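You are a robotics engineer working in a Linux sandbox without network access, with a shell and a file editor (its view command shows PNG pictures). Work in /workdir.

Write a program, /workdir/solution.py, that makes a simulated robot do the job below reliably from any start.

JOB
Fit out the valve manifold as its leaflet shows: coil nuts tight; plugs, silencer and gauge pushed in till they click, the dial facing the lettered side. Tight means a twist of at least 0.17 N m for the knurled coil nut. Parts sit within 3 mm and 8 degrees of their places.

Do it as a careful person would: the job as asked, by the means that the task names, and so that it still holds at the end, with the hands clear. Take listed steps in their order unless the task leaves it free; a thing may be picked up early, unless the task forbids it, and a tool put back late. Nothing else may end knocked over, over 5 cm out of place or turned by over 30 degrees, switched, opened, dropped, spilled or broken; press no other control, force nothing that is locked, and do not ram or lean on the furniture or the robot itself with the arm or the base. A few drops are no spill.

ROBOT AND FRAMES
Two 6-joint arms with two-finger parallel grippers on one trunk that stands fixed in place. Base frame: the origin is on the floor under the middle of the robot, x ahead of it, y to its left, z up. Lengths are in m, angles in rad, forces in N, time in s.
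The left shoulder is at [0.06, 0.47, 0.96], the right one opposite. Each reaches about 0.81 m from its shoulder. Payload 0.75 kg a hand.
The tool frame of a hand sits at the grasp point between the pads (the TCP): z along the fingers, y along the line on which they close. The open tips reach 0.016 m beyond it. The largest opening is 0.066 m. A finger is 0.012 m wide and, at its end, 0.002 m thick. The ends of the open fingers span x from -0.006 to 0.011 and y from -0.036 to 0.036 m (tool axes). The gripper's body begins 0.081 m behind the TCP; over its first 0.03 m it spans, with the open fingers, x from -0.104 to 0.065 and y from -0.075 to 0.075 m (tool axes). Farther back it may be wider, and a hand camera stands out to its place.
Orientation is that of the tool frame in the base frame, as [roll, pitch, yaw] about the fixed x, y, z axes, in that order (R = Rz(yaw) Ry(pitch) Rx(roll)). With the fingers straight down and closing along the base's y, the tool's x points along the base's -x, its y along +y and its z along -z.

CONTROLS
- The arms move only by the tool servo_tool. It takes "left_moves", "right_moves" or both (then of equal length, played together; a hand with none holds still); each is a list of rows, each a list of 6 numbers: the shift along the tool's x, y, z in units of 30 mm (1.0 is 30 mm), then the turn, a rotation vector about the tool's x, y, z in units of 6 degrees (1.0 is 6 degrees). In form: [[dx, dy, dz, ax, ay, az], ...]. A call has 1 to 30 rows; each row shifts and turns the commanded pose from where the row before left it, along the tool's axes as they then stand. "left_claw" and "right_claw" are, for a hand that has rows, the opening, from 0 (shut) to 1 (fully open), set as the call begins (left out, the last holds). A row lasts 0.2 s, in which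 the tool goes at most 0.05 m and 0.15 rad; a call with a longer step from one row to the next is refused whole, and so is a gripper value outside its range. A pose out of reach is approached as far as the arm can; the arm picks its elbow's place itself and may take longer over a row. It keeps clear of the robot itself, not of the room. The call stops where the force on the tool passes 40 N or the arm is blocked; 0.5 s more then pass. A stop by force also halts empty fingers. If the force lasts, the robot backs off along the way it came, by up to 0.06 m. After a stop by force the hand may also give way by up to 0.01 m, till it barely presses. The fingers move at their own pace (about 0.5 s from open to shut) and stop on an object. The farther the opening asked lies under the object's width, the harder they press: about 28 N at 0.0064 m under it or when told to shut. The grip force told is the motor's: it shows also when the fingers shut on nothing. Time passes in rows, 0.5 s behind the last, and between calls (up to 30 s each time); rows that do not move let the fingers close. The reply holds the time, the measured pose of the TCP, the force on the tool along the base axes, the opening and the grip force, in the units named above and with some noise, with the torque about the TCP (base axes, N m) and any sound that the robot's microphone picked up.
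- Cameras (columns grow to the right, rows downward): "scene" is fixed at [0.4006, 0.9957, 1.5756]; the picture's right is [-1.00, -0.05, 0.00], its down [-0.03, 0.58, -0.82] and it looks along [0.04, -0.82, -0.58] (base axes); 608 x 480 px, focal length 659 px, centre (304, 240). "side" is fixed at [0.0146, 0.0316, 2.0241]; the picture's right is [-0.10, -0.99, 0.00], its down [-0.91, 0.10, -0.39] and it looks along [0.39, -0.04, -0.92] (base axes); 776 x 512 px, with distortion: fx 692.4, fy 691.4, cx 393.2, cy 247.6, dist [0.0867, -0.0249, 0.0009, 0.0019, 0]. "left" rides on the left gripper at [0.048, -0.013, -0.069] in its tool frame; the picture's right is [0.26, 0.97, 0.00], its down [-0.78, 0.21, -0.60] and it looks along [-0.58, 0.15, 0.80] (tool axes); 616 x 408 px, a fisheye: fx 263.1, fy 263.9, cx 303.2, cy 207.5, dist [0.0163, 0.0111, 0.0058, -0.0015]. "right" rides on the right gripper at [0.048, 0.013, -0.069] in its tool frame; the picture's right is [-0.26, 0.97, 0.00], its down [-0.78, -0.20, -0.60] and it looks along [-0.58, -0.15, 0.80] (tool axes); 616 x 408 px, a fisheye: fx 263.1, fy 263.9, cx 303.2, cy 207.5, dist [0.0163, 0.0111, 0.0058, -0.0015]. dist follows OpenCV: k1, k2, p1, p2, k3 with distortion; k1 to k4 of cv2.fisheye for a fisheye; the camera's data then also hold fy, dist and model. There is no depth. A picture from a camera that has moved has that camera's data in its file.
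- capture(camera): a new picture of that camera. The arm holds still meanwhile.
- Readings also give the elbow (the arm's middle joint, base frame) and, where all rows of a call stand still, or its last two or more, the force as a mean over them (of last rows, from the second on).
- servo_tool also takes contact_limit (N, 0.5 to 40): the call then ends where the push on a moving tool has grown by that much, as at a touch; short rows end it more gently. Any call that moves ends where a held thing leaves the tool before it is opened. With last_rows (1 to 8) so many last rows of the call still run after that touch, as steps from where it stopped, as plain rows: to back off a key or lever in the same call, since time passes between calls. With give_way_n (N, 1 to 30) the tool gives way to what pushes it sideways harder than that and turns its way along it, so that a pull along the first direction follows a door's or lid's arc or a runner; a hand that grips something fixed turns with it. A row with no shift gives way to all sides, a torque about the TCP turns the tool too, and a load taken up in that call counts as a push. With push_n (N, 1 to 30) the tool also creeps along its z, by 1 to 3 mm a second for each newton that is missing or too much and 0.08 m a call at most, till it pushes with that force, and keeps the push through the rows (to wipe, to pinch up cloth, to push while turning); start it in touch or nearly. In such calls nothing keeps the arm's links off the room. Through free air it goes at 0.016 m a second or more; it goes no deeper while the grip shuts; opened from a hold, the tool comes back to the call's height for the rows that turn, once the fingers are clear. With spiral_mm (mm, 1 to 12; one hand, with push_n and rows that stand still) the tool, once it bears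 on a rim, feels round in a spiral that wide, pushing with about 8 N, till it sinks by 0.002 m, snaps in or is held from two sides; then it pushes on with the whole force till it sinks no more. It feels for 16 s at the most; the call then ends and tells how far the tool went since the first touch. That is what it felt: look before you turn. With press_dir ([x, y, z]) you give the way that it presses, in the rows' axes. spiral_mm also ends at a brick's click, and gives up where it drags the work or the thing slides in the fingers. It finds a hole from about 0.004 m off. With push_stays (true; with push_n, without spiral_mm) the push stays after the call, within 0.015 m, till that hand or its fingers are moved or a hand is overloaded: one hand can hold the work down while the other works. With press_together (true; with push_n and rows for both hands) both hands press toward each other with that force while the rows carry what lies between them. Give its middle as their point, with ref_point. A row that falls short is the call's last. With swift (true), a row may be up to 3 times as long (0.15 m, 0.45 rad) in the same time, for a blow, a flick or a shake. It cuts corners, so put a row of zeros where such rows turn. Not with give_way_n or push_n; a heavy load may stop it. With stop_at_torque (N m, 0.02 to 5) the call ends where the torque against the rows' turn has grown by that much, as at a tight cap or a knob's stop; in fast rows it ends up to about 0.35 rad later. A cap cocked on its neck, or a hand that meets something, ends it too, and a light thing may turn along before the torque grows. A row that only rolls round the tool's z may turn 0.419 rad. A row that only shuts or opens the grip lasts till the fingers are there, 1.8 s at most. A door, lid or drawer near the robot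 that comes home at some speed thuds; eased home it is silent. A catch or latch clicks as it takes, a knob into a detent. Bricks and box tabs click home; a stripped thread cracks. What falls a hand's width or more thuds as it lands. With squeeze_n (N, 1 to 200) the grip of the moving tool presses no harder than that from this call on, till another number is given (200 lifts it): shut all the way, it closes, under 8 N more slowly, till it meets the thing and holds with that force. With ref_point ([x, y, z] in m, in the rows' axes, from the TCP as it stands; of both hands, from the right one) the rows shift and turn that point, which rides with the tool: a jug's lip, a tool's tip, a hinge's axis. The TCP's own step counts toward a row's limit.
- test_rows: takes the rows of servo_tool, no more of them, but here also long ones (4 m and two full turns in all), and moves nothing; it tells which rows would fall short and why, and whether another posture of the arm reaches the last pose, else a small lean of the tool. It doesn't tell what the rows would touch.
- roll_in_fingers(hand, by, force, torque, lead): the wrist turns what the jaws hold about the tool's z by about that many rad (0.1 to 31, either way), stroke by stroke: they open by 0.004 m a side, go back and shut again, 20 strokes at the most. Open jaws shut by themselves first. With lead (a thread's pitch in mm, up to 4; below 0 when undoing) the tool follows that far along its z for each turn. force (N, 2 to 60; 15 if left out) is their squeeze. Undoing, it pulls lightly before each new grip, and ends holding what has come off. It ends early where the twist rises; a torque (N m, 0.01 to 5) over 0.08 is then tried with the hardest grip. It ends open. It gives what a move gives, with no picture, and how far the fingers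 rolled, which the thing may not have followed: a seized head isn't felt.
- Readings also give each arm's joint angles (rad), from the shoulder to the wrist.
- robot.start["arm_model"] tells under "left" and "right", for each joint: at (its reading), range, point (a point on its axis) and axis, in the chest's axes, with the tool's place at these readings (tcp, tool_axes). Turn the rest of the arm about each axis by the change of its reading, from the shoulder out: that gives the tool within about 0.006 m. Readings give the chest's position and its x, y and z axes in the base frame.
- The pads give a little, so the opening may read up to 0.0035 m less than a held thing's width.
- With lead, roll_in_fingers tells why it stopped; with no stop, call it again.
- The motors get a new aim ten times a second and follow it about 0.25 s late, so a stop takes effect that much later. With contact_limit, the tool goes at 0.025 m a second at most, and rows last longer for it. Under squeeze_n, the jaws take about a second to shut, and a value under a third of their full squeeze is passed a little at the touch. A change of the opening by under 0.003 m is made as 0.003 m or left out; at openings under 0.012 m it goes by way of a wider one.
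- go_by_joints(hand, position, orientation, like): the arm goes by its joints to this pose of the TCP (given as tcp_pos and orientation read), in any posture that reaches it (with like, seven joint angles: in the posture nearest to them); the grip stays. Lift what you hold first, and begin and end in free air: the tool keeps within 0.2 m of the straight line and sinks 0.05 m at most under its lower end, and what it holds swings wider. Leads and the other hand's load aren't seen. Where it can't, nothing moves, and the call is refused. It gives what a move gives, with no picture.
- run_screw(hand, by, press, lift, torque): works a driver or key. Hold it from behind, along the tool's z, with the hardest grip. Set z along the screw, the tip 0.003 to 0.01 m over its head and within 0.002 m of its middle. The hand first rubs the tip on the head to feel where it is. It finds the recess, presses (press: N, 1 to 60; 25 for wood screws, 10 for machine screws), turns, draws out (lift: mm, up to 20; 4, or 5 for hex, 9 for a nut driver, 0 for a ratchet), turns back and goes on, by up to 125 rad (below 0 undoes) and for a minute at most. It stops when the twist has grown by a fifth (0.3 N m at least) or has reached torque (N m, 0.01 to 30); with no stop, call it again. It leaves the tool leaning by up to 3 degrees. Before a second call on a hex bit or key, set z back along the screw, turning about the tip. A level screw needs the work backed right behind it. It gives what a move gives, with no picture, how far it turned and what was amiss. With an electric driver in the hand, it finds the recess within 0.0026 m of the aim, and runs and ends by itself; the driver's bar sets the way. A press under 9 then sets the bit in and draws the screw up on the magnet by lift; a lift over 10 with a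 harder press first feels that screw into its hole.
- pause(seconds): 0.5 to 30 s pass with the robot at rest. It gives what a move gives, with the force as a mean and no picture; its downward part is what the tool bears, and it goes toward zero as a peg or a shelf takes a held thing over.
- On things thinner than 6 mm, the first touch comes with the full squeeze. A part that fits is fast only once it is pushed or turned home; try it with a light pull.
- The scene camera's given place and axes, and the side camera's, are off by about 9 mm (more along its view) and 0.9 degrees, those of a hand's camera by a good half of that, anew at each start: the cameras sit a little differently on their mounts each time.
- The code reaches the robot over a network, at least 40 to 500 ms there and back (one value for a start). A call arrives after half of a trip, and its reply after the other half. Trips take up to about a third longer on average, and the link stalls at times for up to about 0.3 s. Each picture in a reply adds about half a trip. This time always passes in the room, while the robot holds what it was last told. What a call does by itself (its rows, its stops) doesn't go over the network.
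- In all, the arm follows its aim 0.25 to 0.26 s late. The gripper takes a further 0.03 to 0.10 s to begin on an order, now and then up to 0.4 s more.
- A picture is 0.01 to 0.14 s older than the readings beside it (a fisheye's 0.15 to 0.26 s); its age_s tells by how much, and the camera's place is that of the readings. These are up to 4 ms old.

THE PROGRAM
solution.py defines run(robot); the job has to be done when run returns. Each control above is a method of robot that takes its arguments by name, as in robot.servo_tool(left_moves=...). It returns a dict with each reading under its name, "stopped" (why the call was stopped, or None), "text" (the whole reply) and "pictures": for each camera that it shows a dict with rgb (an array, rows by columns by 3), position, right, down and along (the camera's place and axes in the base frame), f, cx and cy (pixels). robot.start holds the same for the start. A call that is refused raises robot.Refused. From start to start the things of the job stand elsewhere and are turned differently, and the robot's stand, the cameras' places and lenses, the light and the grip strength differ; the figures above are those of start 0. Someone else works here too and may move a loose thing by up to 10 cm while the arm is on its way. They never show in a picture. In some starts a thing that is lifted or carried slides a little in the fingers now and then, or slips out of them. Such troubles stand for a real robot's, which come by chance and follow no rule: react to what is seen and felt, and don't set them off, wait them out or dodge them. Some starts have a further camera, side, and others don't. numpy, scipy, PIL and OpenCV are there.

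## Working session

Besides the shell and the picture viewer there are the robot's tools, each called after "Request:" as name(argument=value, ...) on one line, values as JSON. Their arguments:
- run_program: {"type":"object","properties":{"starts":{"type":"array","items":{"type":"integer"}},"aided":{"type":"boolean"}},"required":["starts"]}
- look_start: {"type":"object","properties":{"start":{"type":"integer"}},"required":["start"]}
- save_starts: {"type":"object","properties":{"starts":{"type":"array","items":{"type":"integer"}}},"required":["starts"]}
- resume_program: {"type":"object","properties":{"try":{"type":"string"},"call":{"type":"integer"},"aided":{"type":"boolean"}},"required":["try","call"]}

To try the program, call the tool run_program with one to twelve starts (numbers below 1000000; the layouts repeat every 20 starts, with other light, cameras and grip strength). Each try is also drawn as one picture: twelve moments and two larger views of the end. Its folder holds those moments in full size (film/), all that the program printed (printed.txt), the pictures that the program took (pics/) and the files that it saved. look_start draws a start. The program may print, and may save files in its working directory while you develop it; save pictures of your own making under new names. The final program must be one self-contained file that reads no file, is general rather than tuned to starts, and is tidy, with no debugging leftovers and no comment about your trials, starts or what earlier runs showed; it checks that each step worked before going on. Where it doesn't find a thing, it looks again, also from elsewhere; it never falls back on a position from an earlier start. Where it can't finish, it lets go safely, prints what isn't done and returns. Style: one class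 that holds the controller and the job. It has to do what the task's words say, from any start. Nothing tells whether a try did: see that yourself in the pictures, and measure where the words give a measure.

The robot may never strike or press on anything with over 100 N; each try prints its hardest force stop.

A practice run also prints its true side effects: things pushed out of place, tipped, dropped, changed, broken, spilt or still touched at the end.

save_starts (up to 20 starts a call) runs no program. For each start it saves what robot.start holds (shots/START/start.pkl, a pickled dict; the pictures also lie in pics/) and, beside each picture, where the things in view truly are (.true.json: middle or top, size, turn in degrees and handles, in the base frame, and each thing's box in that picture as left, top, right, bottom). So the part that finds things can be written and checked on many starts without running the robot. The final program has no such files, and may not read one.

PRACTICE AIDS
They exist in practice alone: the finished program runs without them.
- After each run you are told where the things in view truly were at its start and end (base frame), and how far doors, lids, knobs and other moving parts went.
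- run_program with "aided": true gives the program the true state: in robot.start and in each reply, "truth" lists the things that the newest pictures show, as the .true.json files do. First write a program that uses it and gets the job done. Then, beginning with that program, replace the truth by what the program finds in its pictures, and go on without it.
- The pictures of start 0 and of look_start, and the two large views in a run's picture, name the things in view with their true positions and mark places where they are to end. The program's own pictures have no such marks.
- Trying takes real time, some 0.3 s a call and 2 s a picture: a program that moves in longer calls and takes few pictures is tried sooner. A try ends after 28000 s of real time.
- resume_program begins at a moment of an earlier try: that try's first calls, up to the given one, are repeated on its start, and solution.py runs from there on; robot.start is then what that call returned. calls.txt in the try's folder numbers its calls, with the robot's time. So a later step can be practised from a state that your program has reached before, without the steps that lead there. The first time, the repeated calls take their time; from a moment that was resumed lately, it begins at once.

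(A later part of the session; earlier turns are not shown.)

```bash
cd /workdir/dev; ls -la; wc -l *.py; cat mk.sh; cat res.sh; cat sh.sh; cat xt.py; cat dbg.py; cat rec.py
```

```text
total 552
drwxr-xr-x 3 agent agent   4096 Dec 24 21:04 .
drwxr-xr-x 7 agent agent   4096 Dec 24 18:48 ..
-rw-r--r-- 1 agent agent   1300 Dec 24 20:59 a10.py
-rw-r--r-- 1 agent agent    695 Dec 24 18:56 a2.py
-rw-r--r-- 1 agent agent    276 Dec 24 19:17 a3.py
-rw-r--r-- 1 agent agent   1234 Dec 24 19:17 a4.py
-rw-r--r-- 1 agent agent   1016 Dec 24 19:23 a5.py
-rw-r--r-- 1 agent agent    568 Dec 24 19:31 a6.py
-rw-r--r-- 1 agent agent    571 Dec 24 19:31 a7.py
-rw-r--r-- 1 agent agent    881 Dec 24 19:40 a8.py
-rw-r--r-- 1 agent agent   2244 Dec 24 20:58 a9.py
-rw-r--r-- 1 agent agent  56775 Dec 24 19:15 armerr.pkl
-rw-r--r-- 1 agent agent   1567 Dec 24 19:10 armerr.py
-rw-r--r-- 1 agent agent   1176 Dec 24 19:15 armerr2.py
-rw-r--r-- 1 agent agent   1885 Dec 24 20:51 b.py
-rw-r--r-- 1 agent agent   2696 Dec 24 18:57 ba0.py
-rw-r--r-- 1 agent agent  30301 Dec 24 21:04 core.py
-rw-r--r-- 1 agent agent  12450 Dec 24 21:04 ctl.py
-rw-r--r-- 1 agent agent   3022 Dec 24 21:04 dbg.py
-rw-r--r-- 1 agent agent   5241 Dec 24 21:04 det.py
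-rw-r--r-- 1 agent agent   3535 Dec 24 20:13 devtools.py
-rw-r--r-- 1 agent agent   1554 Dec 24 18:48 e1.py
-rw-r--r-- 1 agent agent   1309 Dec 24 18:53 e2.py
-rw-r--r-- 1 agent agent   1663 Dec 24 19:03 e3.py
-rw-r--r-- 1 agent agent    922 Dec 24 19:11 e4.py
-rw-r--r-- 1 agent agent   3765 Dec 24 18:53 explib.py
-rw-r--r-- 1 agent agent   1814 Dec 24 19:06 fing0.py
-rw-r--r-- 1 agent agent   3981 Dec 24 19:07 fing1.py
-rw-r--r-- 1 agent agent   1725 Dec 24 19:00 fitm.py
-rw-r--r-- 1 agent agent   3592 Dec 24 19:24 fitp.py
-rw-r--r-- 1 agent agent   2267 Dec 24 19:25 fitp_left.pkl
-rw-r--r-- 1 agent agent   3335 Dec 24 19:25 fitp_right.pkl
-rw-r--r-- 1 agent agent  11672 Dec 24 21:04 geo.py
-rw-r--r-- 1 agent agent   6989 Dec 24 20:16 job1.py
-rw-r--r-- 1 agent agent  22379 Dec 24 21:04 job2.py
-rw-r--r-- 1 agent agent   3213 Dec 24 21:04 kin.py
-rw-r--r-- 1 agent agent   2224 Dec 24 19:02 m0.pkl
-rw-r--r-- 1 agent agent    139 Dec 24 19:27 mk.sh
-rw-r--r-- 1 agent agent    779 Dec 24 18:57 mont.py
drwxr-xr-x 2 agent agent   4096 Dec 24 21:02 old
-rw-r--r-- 1 agent agent    539 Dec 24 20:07 rec.py
-rw-r--r-- 1 agent agent    488 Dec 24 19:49 res.sh
-rw-r--r-- 1 agent agent    136 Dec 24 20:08 sh.sh
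-rw-r--r-- 1 agent agent   1083 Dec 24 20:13 t1.py
-rw-r--r-- 1 agent agent   1911 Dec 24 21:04 t2.py
-rw-r--r-- 1 agent agent 201619 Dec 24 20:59 tau.pkl
-rw-r--r-- 1 agent agent  10175 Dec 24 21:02 vis.py
-rw-r--r-- 1 agent agent   2566 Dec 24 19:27 x1.py
-rw-r--r-- 1 agent agent   1917 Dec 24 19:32 x2.py
-rw-r--r-- 1 agent agent   1597 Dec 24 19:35 x3.py
-rw-r--r-- 1 agent agent   2867 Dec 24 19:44 x4.py
-rw-r--r-- 1 agent agent   1005 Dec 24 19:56 x5.py
-rw-r--r-- 1 agent agent   1245 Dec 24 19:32 xh.py
-rw-r--r-- 1 agent agent     51 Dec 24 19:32 xt.py
-rw-r--r-- 1 agent agent   1022 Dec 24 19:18 zoom.py
    22 a10.py
    16 a2.py
     7 a3.py
    22 a4.py
    19 a5.py
     9 a6.py
     9 a7.py
    16 a8.py
    44 a9.py
    24 armerr.py
    22 armerr2.py
    36 b.py
    36 ba0.py
   636 core.py
   238 ctl.py
    48 dbg.py
    97 det.py
    61 devtools.py
    29 e1.py
    22 e2.py
    24 e3.py
    18 e4.py
    77 explib.py
    25 fing0.py
    62 fing1.py
    25 fitm.py
    48 fitp.py
   269 geo.py
   127 job1.py
   409 job2.py
    72 kin.py
    14 mont.py
    18 rec.py
    18 t1.py
    24 t2.py
   198 vis.py
    60 x1.py
    32 x2.py
    30 x3.py
    53 x4.py
    23 x5.py
    27 xh.py
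     4 xt.py
    15 zoom.py
  3085 total
cd /workdir/dev; cat geo.py vis.py det.py kin.py > core.py
if [ -n "$1" ]; then cat core.py ctl.py dbg.py "$@" rec.py > ../solution.py; fi
# usage: res.sh RUN CHECKPOINT BODYFILE files...   (BODYFILE: body of run(), with `self`)
cd /workdir/dev
run=$1; ck=$2; body=$3; shift 3
{ echo; echo; echo "def run(robot):"; echo "    self = ManifoldFitter.restore(robot, '$(base64 -w0 ../runs/$run/ck_$ck.pkl)')"; echo "    left, right = self.arms"; sed 's/^/    /' $body; } > /tmp/tail.py
sh mk.sh "$@" /tmp/tail.py
python3 -c "import ast;ast.parse(open('/workdir/solution.py').read())"
grep "CHECKPOINT $ck " ../runs/$run/printed.txt
# show a run's printout
grep -v "^absorb\|^mount\|^ *$\|^----" /workdir/runs/$1*/printed.txt | sed -n "${2:-1,\$}p" | cut -c1-${3:-140}


def run(robot):
    ManifoldFitter(robot).work()

    # DEBUG
    def note(self, *a):
        print(*[np.round(x, 2) if isinstance(x, (np.ndarray, float)) else x for x in a])

    def note_call(self, control, arguments, reply):
        extra = {k: v for k, v in arguments.items() if not k.endswith('_moves') and k not in ('hand', 'press_dir')}
        extra = ' '.join('%s=%.2f' % (k.split('_')[-1] if 'claw' in k else k, v) for k, v in extra.items())
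        for arm in self.arms:
            if arm.name + '_moves' in arguments or arguments.get('hand') == arm.name:
                self.note(' #%d[%.0f]' % (len(self.robot.log) - 1, reply['time']), arm.name[0], control[:5], len(arguments.get(arm.name + '_moves', [])), extra or '', 'p', np.round(self.pose(arm)[:3, 3] * 1000, 1),
                      'F', np.round(arm.force).astype(int), 'w %.1f' % (arm.opening * 1000), 'g %.0f' % reply[arm.name + '_gripper_force'], 'Tz %.2f' % reply[arm.name + '_wrist_torque'][2], (reply['stopped'] or '')[:90],
                      *['%s: %s' % (k, reply[k]) for k in reply if not k.startswith(('left', 'right', 'chest', 'stopped', 'text', 'time', 'pictures'))])

    def note_fit(self, name, view, shape, pose, covers, fit):
        self.nfit = getattr(self, 'nfit', 0) + 1
        W = view.pose @ pose
        self.note('fit%03d' % self.nfit, name, 'sup', fit.support, fit.count, W[:3, 3] * 1000, turn_of(W[:3, :3]) / DEG)
        s = outline(view, shape, pose, covers)
        im = cv2.resize(np.clip(view.rgb[..., ::-1] * 1.3, 0, 255).astype(np.uint8), None, fx=2, fy=2, interpolation=cv2.INTER_CUBIC)
        for p in s.pixels:
            cv2.circle(im, (int((2 * p[0] + .5) * 16), int((2 * p[1] + .5) * 16)), 14, (0, 255, 0), -1, cv2.LINE_AA, 4)
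        cv2.imwrite('fit%03d.jpg' % self.nfit, cv2.rotate(im, cv2.ROTATE_180) if view.model == 'fisheye' else im)

    def checkpoint(self, name):
        import pickle
        d = {k: v for k, v in self.__dict__.items() if k not in ('robot', 'body')}
        class P(pickle.Pickler):
            def persistent_id(s, o):
                return o.name if isinstance(o, Record) and hasattr(o, 'shape') and hasattr(o, 'name') else None
        P(open('ck_%s.pkl' % name, 'wb')).dump(d)
        print('CHECKPOINT', name, 'call', len(self.robot.log) - 1, 'clock', round(time.time() % 10000))

    @classmethod
    def restore(cls, robot, blob):
        import pickle, base64, io
        class U(pickle.Unpickler):
            def persistent_load(s, n):
                return {k.name: k for k in (COIL, NUT, PLUG, SILENCER, GAUGE)}[n]
        self = cls.__new__(cls)
        self.__dict__.update(U(io.BytesIO(base64.b64decode(blob))).load())
        self.robot, self.body = robot, manifold_shape()
        return self

    def note_view(self, arm, view):
        import pickle
        pickle.dump(dict(i=len(self.robot.log) - 1, arm=arm.name, pose=view.pose, mount=arm.mount, opening=arm.opening, state=self.state.copy(),
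                         held=arm.held and (arm.held.kind.name, arm.held.pose)), open('views.pkl', 'ab'))


import pickle, traceback, time
np.set_printoptions(suppress=True, linewidth=200)
class Rec:
    def __init__(s, r):
        s.r = r; s.start = r.start; s.Refused = r.Refused; s.log = [('start', {}, r.start)]
    def __getattr__(s, n):
        def f(**kw):
            o = getattr(s.r, n)(**kw); s.log.append((n, kw, o)); return o
        return f
_run = run
def run(robot):
    r = Rec(robot)
    try: _run(r)
    except Exception: print(traceback.format_exc()[-600:])
    pickle.dump(r.log, open('log.pkl', 'wb'))
    print('-' * 2100)
```

```bash
cd /workdir/dev; cat geo.py; cat vis.py
```

```text
"""Fit out a valve manifold: coils, coil nuts, blanking plugs, silencer and gauge."""
from itertools import permutations
from types import SimpleNamespace as Record

import cv2
import numpy as np
from scipy.ndimage import map_coordinates
from scipy.spatial.transform import Rotation

MM = 0.001
DEG = np.pi / 180
UP = np.array([0.0, 0.0, 1.0])


# ---------------------------------------------------------------- rigid motions

def turn(vector):
    return cv2.Rodrigues(np.asarray(vector, float))[0]


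def turn_of(matrix):
    return Rotation.from_matrix(matrix).as_rotvec()


def frame(position=(0, 0, 0), axes=None):
    pose = np.eye(4)
    pose[:3, 3] = position
    if axes is not None:
        pose[:3, :3] = axes
    return pose


def inverse(pose):
    return frame(-pose[:3, :3].T @ pose[:3, 3], pose[:3, :3].T)


def apply(pose, points):
    return np.asarray(points, float) @ pose[:3, :3].T + pose[:3, 3]


def nudge(step):
    """The pose that a small shift and turn (six numbers) stand for."""
    return frame(step[:3], turn(step[3:]))


def step_of(pose):
    return np.r_[pose[:3, 3], turn_of(pose[:3, :3])]


def unit(vectors):
    return vectors / np.maximum(np.linalg.norm(vectors, axis=-1, keepdims=True), 1e-12)


def wrap(angle, period=2 * np.pi):
    return (angle + period / 2) % period - period / 2


def heading(pose):
    return np.arctan2(pose[1, 0], pose[0, 0])


def raised(pose, height):
    return frame(height * UP) @ pose


def upright(position, yaw):
    return frame(position, turn([0, 0, yaw]))


def untwisted(pose, like):
    """The pose, turned about its own z axis so as to come nearest to another."""
    return pose @ upright((0, 0, 0), heading(inverse(pose) @ like))


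# ---------------------------------------------------------------- pictures

def make_view(picture):
    """A picture with its lens, its reported place and its colour channels."""
    rgb = np.asarray(picture["rgb"], np.float32)
    red, green, blue = cv2.split(cv2.GaussianBlur(rgb, (0, 0), 0.7))
    grey = (red + green + blue) / 3
    channels = np.stack([grey, -grey, blue - red, red - green, (red + green) / 2 - blue, grey])
    axes = np.array([picture["right"], picture["down"], picture["along"]], float).T
    view = Record(
        rgb=rgb, grey=grey, channels=channels, size=np.array(grey.shape[::-1]),
        focal=np.array([picture["f"], picture.get("fy", picture["f"])]),
        centre=np.array([picture["cx"], picture["cy"]]), model=picture.get("model"),
        dist=np.asarray(picture.get("dist", np.zeros(5)), float),
        pose=frame(picture["position"], Rotation.from_matrix(axes).as_matrix()))
    view.contrast = 0.05 * cv2.GaussianBlur(grey, (0, 0), 2.5) + 2.0
    return view


def project(view, points):
    """Pixels of points that are given in the camera's frame."""
    x, y, z = np.moveaxis(np.asarray(points, float), -1, 0)
    k = view.dist
    if view.model == "fisheye":
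        radius = np.maximum(np.hypot(x, y), 1e-12)
        angle = np.arctan2(radius, z)
        a2 = angle ** 2
        scale = angle * (1 + a2 * (k[0] + a2 * (k[1] + a2 * (k[2] + a2 * k[3])))) / radius
        u, v = x * scale, y * scale
    else:
        x, y = x / np.maximum(z, 1e-3), y / np.maximum(z, 1e-3)
        r2 = np.minimum(x * x + y * y, 1.5)
        scale = 1 + r2 * (k[0] + r2 * (k[1] + r2 * k[4]))
        u = x * scale + 2 * k[2] * x * y + k[3] * (r2 + 2 * x * x)
        v = y * scale + k[2] * (r2 + 2 * y * y) + 2 * k[3] * x * y
    return np.stack([u, v], -1) * view.focal + view.centre


def rays(view, pixels):
    """Unit rays, in the camera's frame, through pixels."""
    aim = (np.asarray(pixels, float) - view.centre) / view.focal
    flat = aim.copy()
    for _ in range(8):
        if view.model == "fisheye":
            angle = np.maximum(np.linalg.norm(flat, axis=-1, keepdims=True), 1e-9)
            ray = np.concatenate([flat * np.sin(angle) / angle, np.cos(angle)], -1)
        else:
            ray = np.concatenate([flat, np.ones_like(flat[..., :1])], -1)
        flat += aim - (project(view, ray) - view.centre) / view.focal
    return unit(ray)


def in_picture(view, pixels, margin=4):
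    inside = np.all((pixels > margin) & (pixels < view.size - 1 - margin), axis=-1)
    if view.model == "fisheye":
        inside &= np.linalg.norm(pixels - view.centre, axis=-1) < 1.1 * view.focal[0] - margin
    return inside


# ---------------------------------------------------------------- shapes

LIGHT, DARK, BLUE, RED, BRASS, ANY, UNSEEN = range(7)


def solid(foot, head, tint, round_sides=False, creases=ANY, spacing=2.0):
    """A convex solid between two outlines (mm), with points along its edges."""
    foot, head = np.asarray(foot, float) * MM, np.asarray(head, float) * MM
    middle = (foot.mean(0) + head.mean(0)) / 2
    following = np.roll(np.arange(len(foot)), -1)
    normals = unit(np.vstack([np.cross(foot[following] - foot + head[following] - head, head - foot),
                              [np.cross(cap[1] - cap[0], cap[2] - cap[1]) for cap in (foot, head)]]))
    anchors = np.vstack([foot, foot[:1], head[:1]])
    normals *= np.sign(np.sum(normals * (anchors - middle), 1))[:, None]
    rows = []
    for i, j in enumerate(following):
        for a, b, other, smooth in ((foot[i], foot[j], -2, False), (head[i], head[j], -1, False),
                                    (foot[j], head[j], j, round_sides)):
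            count = int(np.linalg.norm(b - a) / (spacing * MM) + 0.47)
            if other < 0 and round_sides:
                count = max(count, 1)
            for share in (np.arange(count) + 0.5) / max(count, 1):
                rows.append(np.r_[a + share * (b - a), unit(b - a), normals[i], normals[other],
                                  tint, UNSEEN if smooth else creases])
    planes = np.c_[normals, np.sum(normals * anchors, 1)]
    return Record(edges=np.array(rows).reshape(-1, 14), planes=planes, middle=middle, tint=tint,
                  radius=np.linalg.norm(np.vstack([foot, head]) - middle, axis=1).max())


def box(x, y, z, tint, **options):
    corners = [(x[0], y[0]), (x[1], y[0]), (x[1], y[1]), (x[0], y[1])]
    return solid([c + (z[0],) for c in corners], [c + (z[1],) for c in corners], tint, **options)


def drum(x, y, z, radius, tint, sides=32, lying=False, **options):
    """A cylinder or cone along z; lying, it runs along x, and x is then its height."""
    angles = (np.arange(sides) + 0.5) * 2 * np.pi / sides
    rims = [np.c_[x + r * np.cos(angles), y + r * np.sin(angles), np.full(sides, level)]
            for r, level in zip(np.broadcast_to(radius, 2), z)]
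    return solid(*[rim[:, ::-1] if lying else rim for rim in rims], tint, round_sides=sides > 8, **options)


def disc(x, y, z, radius, tint, **options):
    return drum(x, y, (z, z + 0.02), radius, tint, creases=UNSEEN, **options)


def moved(shape, pose):
    """The solids of a shape, carried into another frame."""
    axes, result = pose[:3, :3], []
    for part in shape:
        edges = part.edges.copy()
        edges[:, :12] = (edges[:, :12].reshape(-1, 3) @ axes.T).reshape(-1, 12)
        edges[:, :3] += pose[:3, 3]
        normals = part.planes[:, :3] @ axes.T
        result.append(Record(edges=edges, planes=np.c_[normals, part.planes[:, 3] + normals @ pose[:3, 3]],
                             middle=apply(pose, part.middle), radius=part.radius, tint=part.tint))
    return result


def hidden(shape, eye, points, margin=-0.05 * MM):
    """Which points the solids, grown by a margin, hide from the eye."""
    result = np.zeros(len(points), bool)
    sight = points - eye
    direction = unit(sight)
    for part in shape:
        offset = part.middle - eye
        near = np.flatnonzero(~result & (offset @ offset - (direction @ offset) ** 2
                                         < (part.radius + 2 * abs(margin)) ** 2))
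        rate = sight[near] @ part.planes[:, :3].T
        share = (part.planes[:, 3] + margin - part.planes[:, :3] @ eye) / np.where(rate == 0, 1e-12, rate)
        enter = np.where(rate < 0, share, 0).max(1, initial=0)
        leave = np.where(rate >= 0, share, 1).min(1, initial=1)
        result[near[enter < leave]] = True
    return result


def clearance(shape, others, most=10 * MM):
    """About how far two groups of solids stay apart, up to the most that matters."""
    gap = most
    for one in shape:
        for other in others:
            if np.linalg.norm(one.middle - other.middle) - one.radius - other.radius < gap:
                gap = min(gap, *[(a.edges[::2, :3] @ b.planes[:, :3].T - b.planes[:, 3]).max(1).min()
                                 for a, b in ((one, other), (other, one))])
    return gap


def outline(view, shape, pose, covers=()):
    """The edge points of a shape (pose in the camera's frame) that the camera should see."""
    eye = inverse(pose)[:3, 3]
    edges = np.vstack([part.edges for part in shape])
    first = np.sum(edges[:, 6:9] * (eye - edges[:, :3]), 1) > 0
    second = np.sum(edges[:, 9:12] * (eye - edges[:, :3]), 1) > 0
    tints = np.where(first & second, edges[:, 13], edges[:, 12]).astype(int)
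    keep = np.flatnonzero((first | second) & (tints != UNSEEN))
    keep = keep[in_picture(view, project(view, apply(pose, edges[keep, :3])))]
    keep = keep[~hidden(shape, eye, edges[keep, :3])]
    keep = keep[~hidden(covers, np.zeros(3), apply(pose, edges[keep, :3]), 1.0 * MM)]
    edges, tints = edges[keep], tints[keep]
    points = edges[:, :3]
    pixels = project(view, apply(pose, points))
    along = unit(project(view, apply(pose, points + 0.1 * MM * edges[:, 3:6])) - pixels)
    outward = project(view, apply(pose, points + 0.1 * MM * (edges[:, 6:9] + edges[:, 9:12]))) - pixels
    normals = along[:, ::-1] * [1, -1]
    normals *= np.where(np.sum(normals * outward, 1) < 0, -1, 1)[:, None]
    distinct = np.ones(len(points), bool)
    for tint in (RED, BRASS):
        own = np.flatnonzero(tints == tint)
        if len(own):
            beyond = eye + 2 * rays(view, pixels[own] + 1.5 * normals[own]) @ pose[:3, :3]
            distinct[own] = ~hidden([part for part in shape if part.tint == tint], eye, beyond)
    return Record(points=points[distinct], pixels=pixels[distinct], normals=normals[distinct], tints=tints[distinct])


def edge_strength(view, seen, offsets):
    """How well the picture shows each expected edge, at offsets along its normal."""
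    spots = seen.pixels[:, None] + seen.normals[:, None] * np.r_[offsets - 0.75, offsets + 0.75][:, None]
    layers = np.broadcast_to(seen.tints[:, None], spots.shape[:2])
    values = map_coordinates(view.channels, [layers, spots[..., 1], spots[..., 0]], order=1, mode="nearest")
    drop = values[:, :len(offsets)] - values[:, len(offsets):]
    drop = np.where(layers[:, :1] == ANY, np.abs(drop), drop)
    return drop / map_coordinates(view.contrast, seen.pixels.T[::-1], order=1, mode="nearest")[:, None]


def match_edges(view, seen, reach):
    """For each expected edge point: how far off the picture's edge lies, and how clear it is."""
    offsets = np.arange(-reach - 0.5, reach + 0.51, 0.5)
    strength = edge_strength(view, seen, offsets)
    inner = strength[:, 1:-1]
    peaks = (inner >= strength[:, :-2]) & (inner > strength[:, 2:]) & (inner > 0.7)
    merit = np.where(peaks, np.sqrt(np.abs(inner)) * np.exp(-0.5 * (offsets[1:-1] / reach) ** 2), 0)
    best = merit.argmax(1) + 1
    index = np.arange(len(best))
    before, top, after = (strength[index, best + k] for k in (-1, 0, 1))
    fine = 0.25 * (before - after) / np.minimum(before - 2 * top + after, -1e-6)
    return offsets[best] + np.clip(fine, -0.25, 0.25), np.where(merit.max(1) > 0, np.clip(top / 3, 0, 1), 0)


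# ---------------------------------------------------------------- fitting shapes to pictures

def pixel_rates(view, seen, pose):
    """How far each edge point moves along its normal for each small move of the shape."""
    points = apply(pose, seen.points)
    rates = np.stack([np.sum((project(view, points + 1e-5 * axis) - seen.pixels) * seen.normals, 1)
                      for axis in pose[:3, :3].T], 1) / 1e-5
    return np.c_[rates, np.cross(seen.points, rates)]


def refine(view, shape, pose, guess, covariance, covers=(), reaches=(4, 3, 2, 1.5)):
    """Pull a shape's pose onto the picture's edges; the guess holds it by its covariance."""
    prior = np.linalg.inv(covariance)
    evidence, support, count = np.zeros((6, 6)), 0.0, 0
    for reach in reaches:
        seen = outline(view, shape, pose, covers)
        count = len(seen.points)
        if count < 12:
            return Record(pose=guess, covariance=covariance, evidence=0 * evidence, support=0.0, count=count)
        offsets, clarity = match_edges(view, seen, reach)
        rates = pixel_rates(view, seen, pose)
        drift, step = step_of(inverse(guess) @ pose), np.zeros(6)
        for width in (reach, reach / 2, max(reach / 4, 0.5)):
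            weights = clarity / (1 + ((offsets - rates @ step) / width) ** 2) ** 2
            evidence = rates.T @ (rates * weights[:, None])
            step = np.linalg.solve(evidence + prior, rates.T @ (weights * offsets) - prior @ drift)
        support = float(np.mean(np.minimum(2 * clarity, 1) * (np.abs(offsets - rates @ step) < 0.9)))
        pose = pose @ nudge(step)
    return Record(pose=pose, covariance=np.linalg.inv(evidence + prior), evidence=evidence,
                  support=support, count=count)


def slopes(view):
    if not hasattr(view, "slopes"):
        smooth = [cv2.GaussianBlur(channel, (0, 0), 1.2) for channel in view.channels]
        view.slopes = np.stack([np.stack(np.gradient(s)[::-1], -1) / view.contrast[..., None] for s in smooth])
    return view.slopes


def slide(view, shape, pose, radius, covers=(), keep=1):
    """The best few poses that a shift across the picture, by up to radius pixels, gives."""
    seen = outline(view, shape, pose, covers)
    if len(seen.points) < 12:
        return []
    some = slice(None, None, len(seen.points) // 300 + 1)
    steps = np.arange(-(radius // 2), radius // 2 + 1) * 2
    shifts = np.stack(np.meshgrid(steps, steps), -1)
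    spots = np.clip(np.rint(seen.pixels[some] + shifts[:, :, None]).astype(int), 0, view.size - 1)
    drop = -np.sum(slopes(view)[seen.tints[some], spots[..., 1], spots[..., 0]] * seen.normals[some], -1)
    scores = np.clip(np.where(seen.tints[some] == ANY, 0.5 * np.abs(drop), drop), -0.3, 1).mean(-1).astype(np.float32)
    peaks = np.argwhere(scores >= cv2.dilate(scores, np.ones((5, 5), np.uint8)))
    peaks = sorted(peaks, key=lambda peak: -scores[tuple(peak)])[:keep]
    middle = apply(pose, seen.points.mean(0))
    aim = project(view, middle)
    return [(scores[tuple(peak)],
             frame(rays(view, aim + shifts[tuple(peak)]) * np.linalg.norm(middle) - middle) @ pose) for peak in peaks]


def locate(view, shape, guess, covariance, covers=(), radius=12, variants=None, tries=2):
    """Search round a guess (or variants of it) and refine the likeliest matches."""
    found = [match for pose in variants or [guess] for match in slide(view, shape, pose, radius, covers, tries)]
    found = [pose for _, pose in sorted(found, key=lambda match: -match[0])[:tries]] or [guess]
    fits = [refine(view, shape, pose, guess, covariance, covers) for pose in found]
    return max(fits, key=lambda fit: fit.support)


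def spread(shift, angle):
    return np.diag(np.r_[np.broadcast_to(shift, 3) * MM, np.broadcast_to(angle, 3) * DEG] ** 2)


# ---------------------------------------------------------------- the kit, in mm

PORTS = {"P": (-30, 66, 3), "A": (-30, 18, 4), "B": (-30, -24, 4), "R": (-30, -66, 5)}
STEMS = [(22, 56), (22, 0), (22, -56)]
BLOCK_TOP, PORT_TOP, STEM_TOP = 40, 51.3, 85


def manifold_shape():
    shape = [box((-54, 54), (-108, 108), (0, 7.8), DARK, creases=UNSEEN, spacing=3),
             box((-47.7, 47.5), (-87.8, 87.8), (7.8, BLOCK_TOP), ANY, spacing=3)]
    for x, y, bore in PORTS.values():
        shape += [drum(x, y, (BLOCK_TOP, 49.5), bore + 4.3, ANY, sides=20, creases=UNSEEN),
                  drum(x, y, (49.5, PORT_TOP), bore + 5.2, BLUE, creases=UNSEEN),
                  disc(x, y, PORT_TOP, bore + 0.2, ANY, sides=16)]
    for x, y in STEMS:
        shape += [drum(x, y, (BLOCK_TOP, 73.8), 6.4, ANY, creases=UNSEEN),
                  drum(x, y, (73.8, 76), (6.4, 3), UNSEEN, sides=12, creases=UNSEEN),
                  drum(x, y, (76, STEM_TOP), 3, ANY, sides=12, creases=UNSEEN)]
        shape += [box((x - 13.7, x + 13.7), (y + side * 16, y + side * 20), (BLOCK_TOP, 44), DARK, creases=UNSEEN)
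                  for side in (-1, 1)]
    return shape


def finger_shape(opening):
    """Both fingers in the tool's frame: the wedges that show sharp edges, and the bulk behind."""
    shape = []
    for side in (1, -1):
        def section(x, y, z):
            return [(a, side * (opening / MM / 2 + b), z)
                    for a, b in ((x[0], y[0]), (x[1], y[0]), (x[1], y[1]), (x[0], y[1]))]
        root = section((-22.6, 19), (5.75, 26.7), -40)
        wedge = solid(section((-2.1, 7.8), (0.05, 1.7), 16.6), root, DARK, creases=UNSEEN)
        wedge.edges[wedge.edges[:, 2] < -34 * MM, 12] = UNSEEN
        shape += [wedge, solid(section((-22.6, 23), (5.75, 30), -40), section((-30, 32), (7, 40), -90),
                               UNSEEN, creases=UNSEEN)]
    return shape


def hand_shape(opening):
    """The fingers, the camera and the gripper's body, in the tool's frame."""
    return finger_shape(opening) + [box((28, 78), (-34, 34), (-100, -60), UNSEEN, spacing=5),
                                    box((-104, 65), (-75, 75), (-111, -81), UNSEEN, spacing=10)]


def coil_shape():
    return [box((-15.75, 15.75), (-14.75, 14.75), (0, 36.05), DARK, creases=UNSEEN),
            box((15.75, 29.3), (-11.45, 11.45), (6.2, 30.1), BRASS, creases=UNSEEN),
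            box((-15.8, -15.75), (-10.2, 10.2), (12.5, 25), LIGHT, creases=UNSEEN),
            disc(0, 0, 36.05, 6.83, DARK, sides=20)]


def turned_shape(tint, *tiers):
    """A round part, from tiers of (heights, radii)."""
    return [drum(0, 0, heights, radii, tint, sides=56, creases=UNSEEN, spacing=1) for heights, radii in tiers]


def nut_shape():
    return (turned_shape(BRASS, ((0, 2.9), 8), ((2.9, 12.3), 12), ((12.3, 13.3), (12, 11.3)))
            + [disc(0, 0, 13.3, 4.3, DARK, sides=20)])


def plug_shape():
    return turned_shape(RED, ((0.15, 3.15), 7.8), ((3.15, 17.6), 6.4), ((17.6, 19.9), 7.86))


def silencer_shape():
    return turned_shape(BRASS, ((0, 5.8), 9.28), ((5.8, 28.65), 8.37), ((28.65, 35.6), (8.37, 5.97)))


def gauge_shape():
    return [box((-5.7, 5.7), (-5.7, 5.7), (0.1, 11), BRASS, creases=UNSEEN),
            drum(29.5, 0, (-11.1, 10.4), 19.87, DARK, sides=48, lying=True, creases=UNSEEN),
            drum(29.5, 0, (-11.15, -11.1), 18.2, LIGHT, sides=48, lying=True, creases=UNSEEN)]


def part_kind(name, count, shape, tint, grips, rests, tube=0, **sizes):
    """Grips: (turn, offset along x, width) for each way to take it; a round part has just one.
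    Rests: the turns about x and y with which it can lie. Tube: the radius of its push-in end.
    Sizes: its height and half width, how high its foot waits above the mat, how far above its
    seat it first meets the manifold, and how high over its foot the fingers take it."""
    whole = shape + (turned_shape(RED if tint == RED else BRASS, ((-11, 0), tube)) if tube else [])
    return Record(name=name, count=count, shape=shape, whole=whole, tint=tint, tube=tube, round=len(grips) == 1,
                  grips=[(yaw * DEG, offset * MM, width * MM) for yaw, offset, width in grips],
                  rests=[frame(axes=turn([x * DEG, y * DEG, 0])) for x, y in rests],
                  **{key: value * MM for key, value in sizes.items()})


COIL = part_kind("coil", 3, coil_shape(), DARK, [(0, 0, 29.5), (180, 0, 29.5), (90, 6.8, 45), (-90, 6.8, 45)],
                 [(0, 0), (90, 0), (-90, 0), (0, -90), (0, 90), (180, 0)],
                 height=36, radius=16, waits=0, meets=45, waist=21)
NUT = part_kind("coil nut", 3, nut_shape(), BRASS, [(0, 0, 24)], [(0, 0), (0, 90), (0, 180)],
                height=13.3, radius=12, waits=0, meets=9, waist=8)
PLUG = part_kind("plug", 2, plug_shape(), RED, [(0, 0, 14)], [(0, 90)], tube=3.9,
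                 height=20, radius=7, waits=19.7, meets=11, waist=10.5)
SILENCER = part_kind("silencer", 1, silencer_shape(), BRASS, [(0, 0, 16.7)], [(0, 92)], tube=4.9,
                     height=35.6, radius=8.5, waits=19.7, meets=11, waist=15)
GAUGE = part_kind("gauge", 1, gauge_shape(), DARK, [(0, 0, 39.7), (180, 0, 39.7), (90, 0, 21.5), (-90, 0, 21.5)],
                  [(0, 90), (0, -90), (65, 0), (-65, 0)], tube=2.9,
                  height=49.4, radius=17, waits=19.7, meets=11, waist=28)


def seat_for(kind, name, x, y, z):
    return Record(kind=kind, name=name, pose=frame(np.array([x, y, z]) * MM))


def leaflet():
    """The seats on the manifold, in the order in which the leaflet fills them."""
    seats = [seat_for(kind, "%s %d" % (kind.name, 3 - i), *STEMS[i], z)
             for kind, z in ((COIL, BLOCK_TOP + 0.5), (NUT, 77.3)) for i in (2, 1, 0)]
    return seats + [seat_for(kind, "%s in port %s" % (kind.name, port), *PORTS[port][:2], PORT_TOP + 1)
                    for kind, port in ((PLUG, "A"), (PLUG, "B"), (SILENCER, "R"), (GAUGE, "P"))]


def lowest(shape, pose):
    return min(apply(pose, part.edges[:, :3])[:, 2].min() for part in shape)


def tilt(pose):
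    """How far a pose's z axis is from straight up."""
    return np.arccos(np.clip(pose[2, 2], -1, 1))


def resting(kind, rest, spot, yaw):
    """The pose of a part that lies that way with its middle over a spot on a surface."""
    pose = upright(spot, yaw) @ rest @ frame(-kind.height / 2 * UP)
    return raised(pose, spot[2] - lowest(kind.whole, pose))
```

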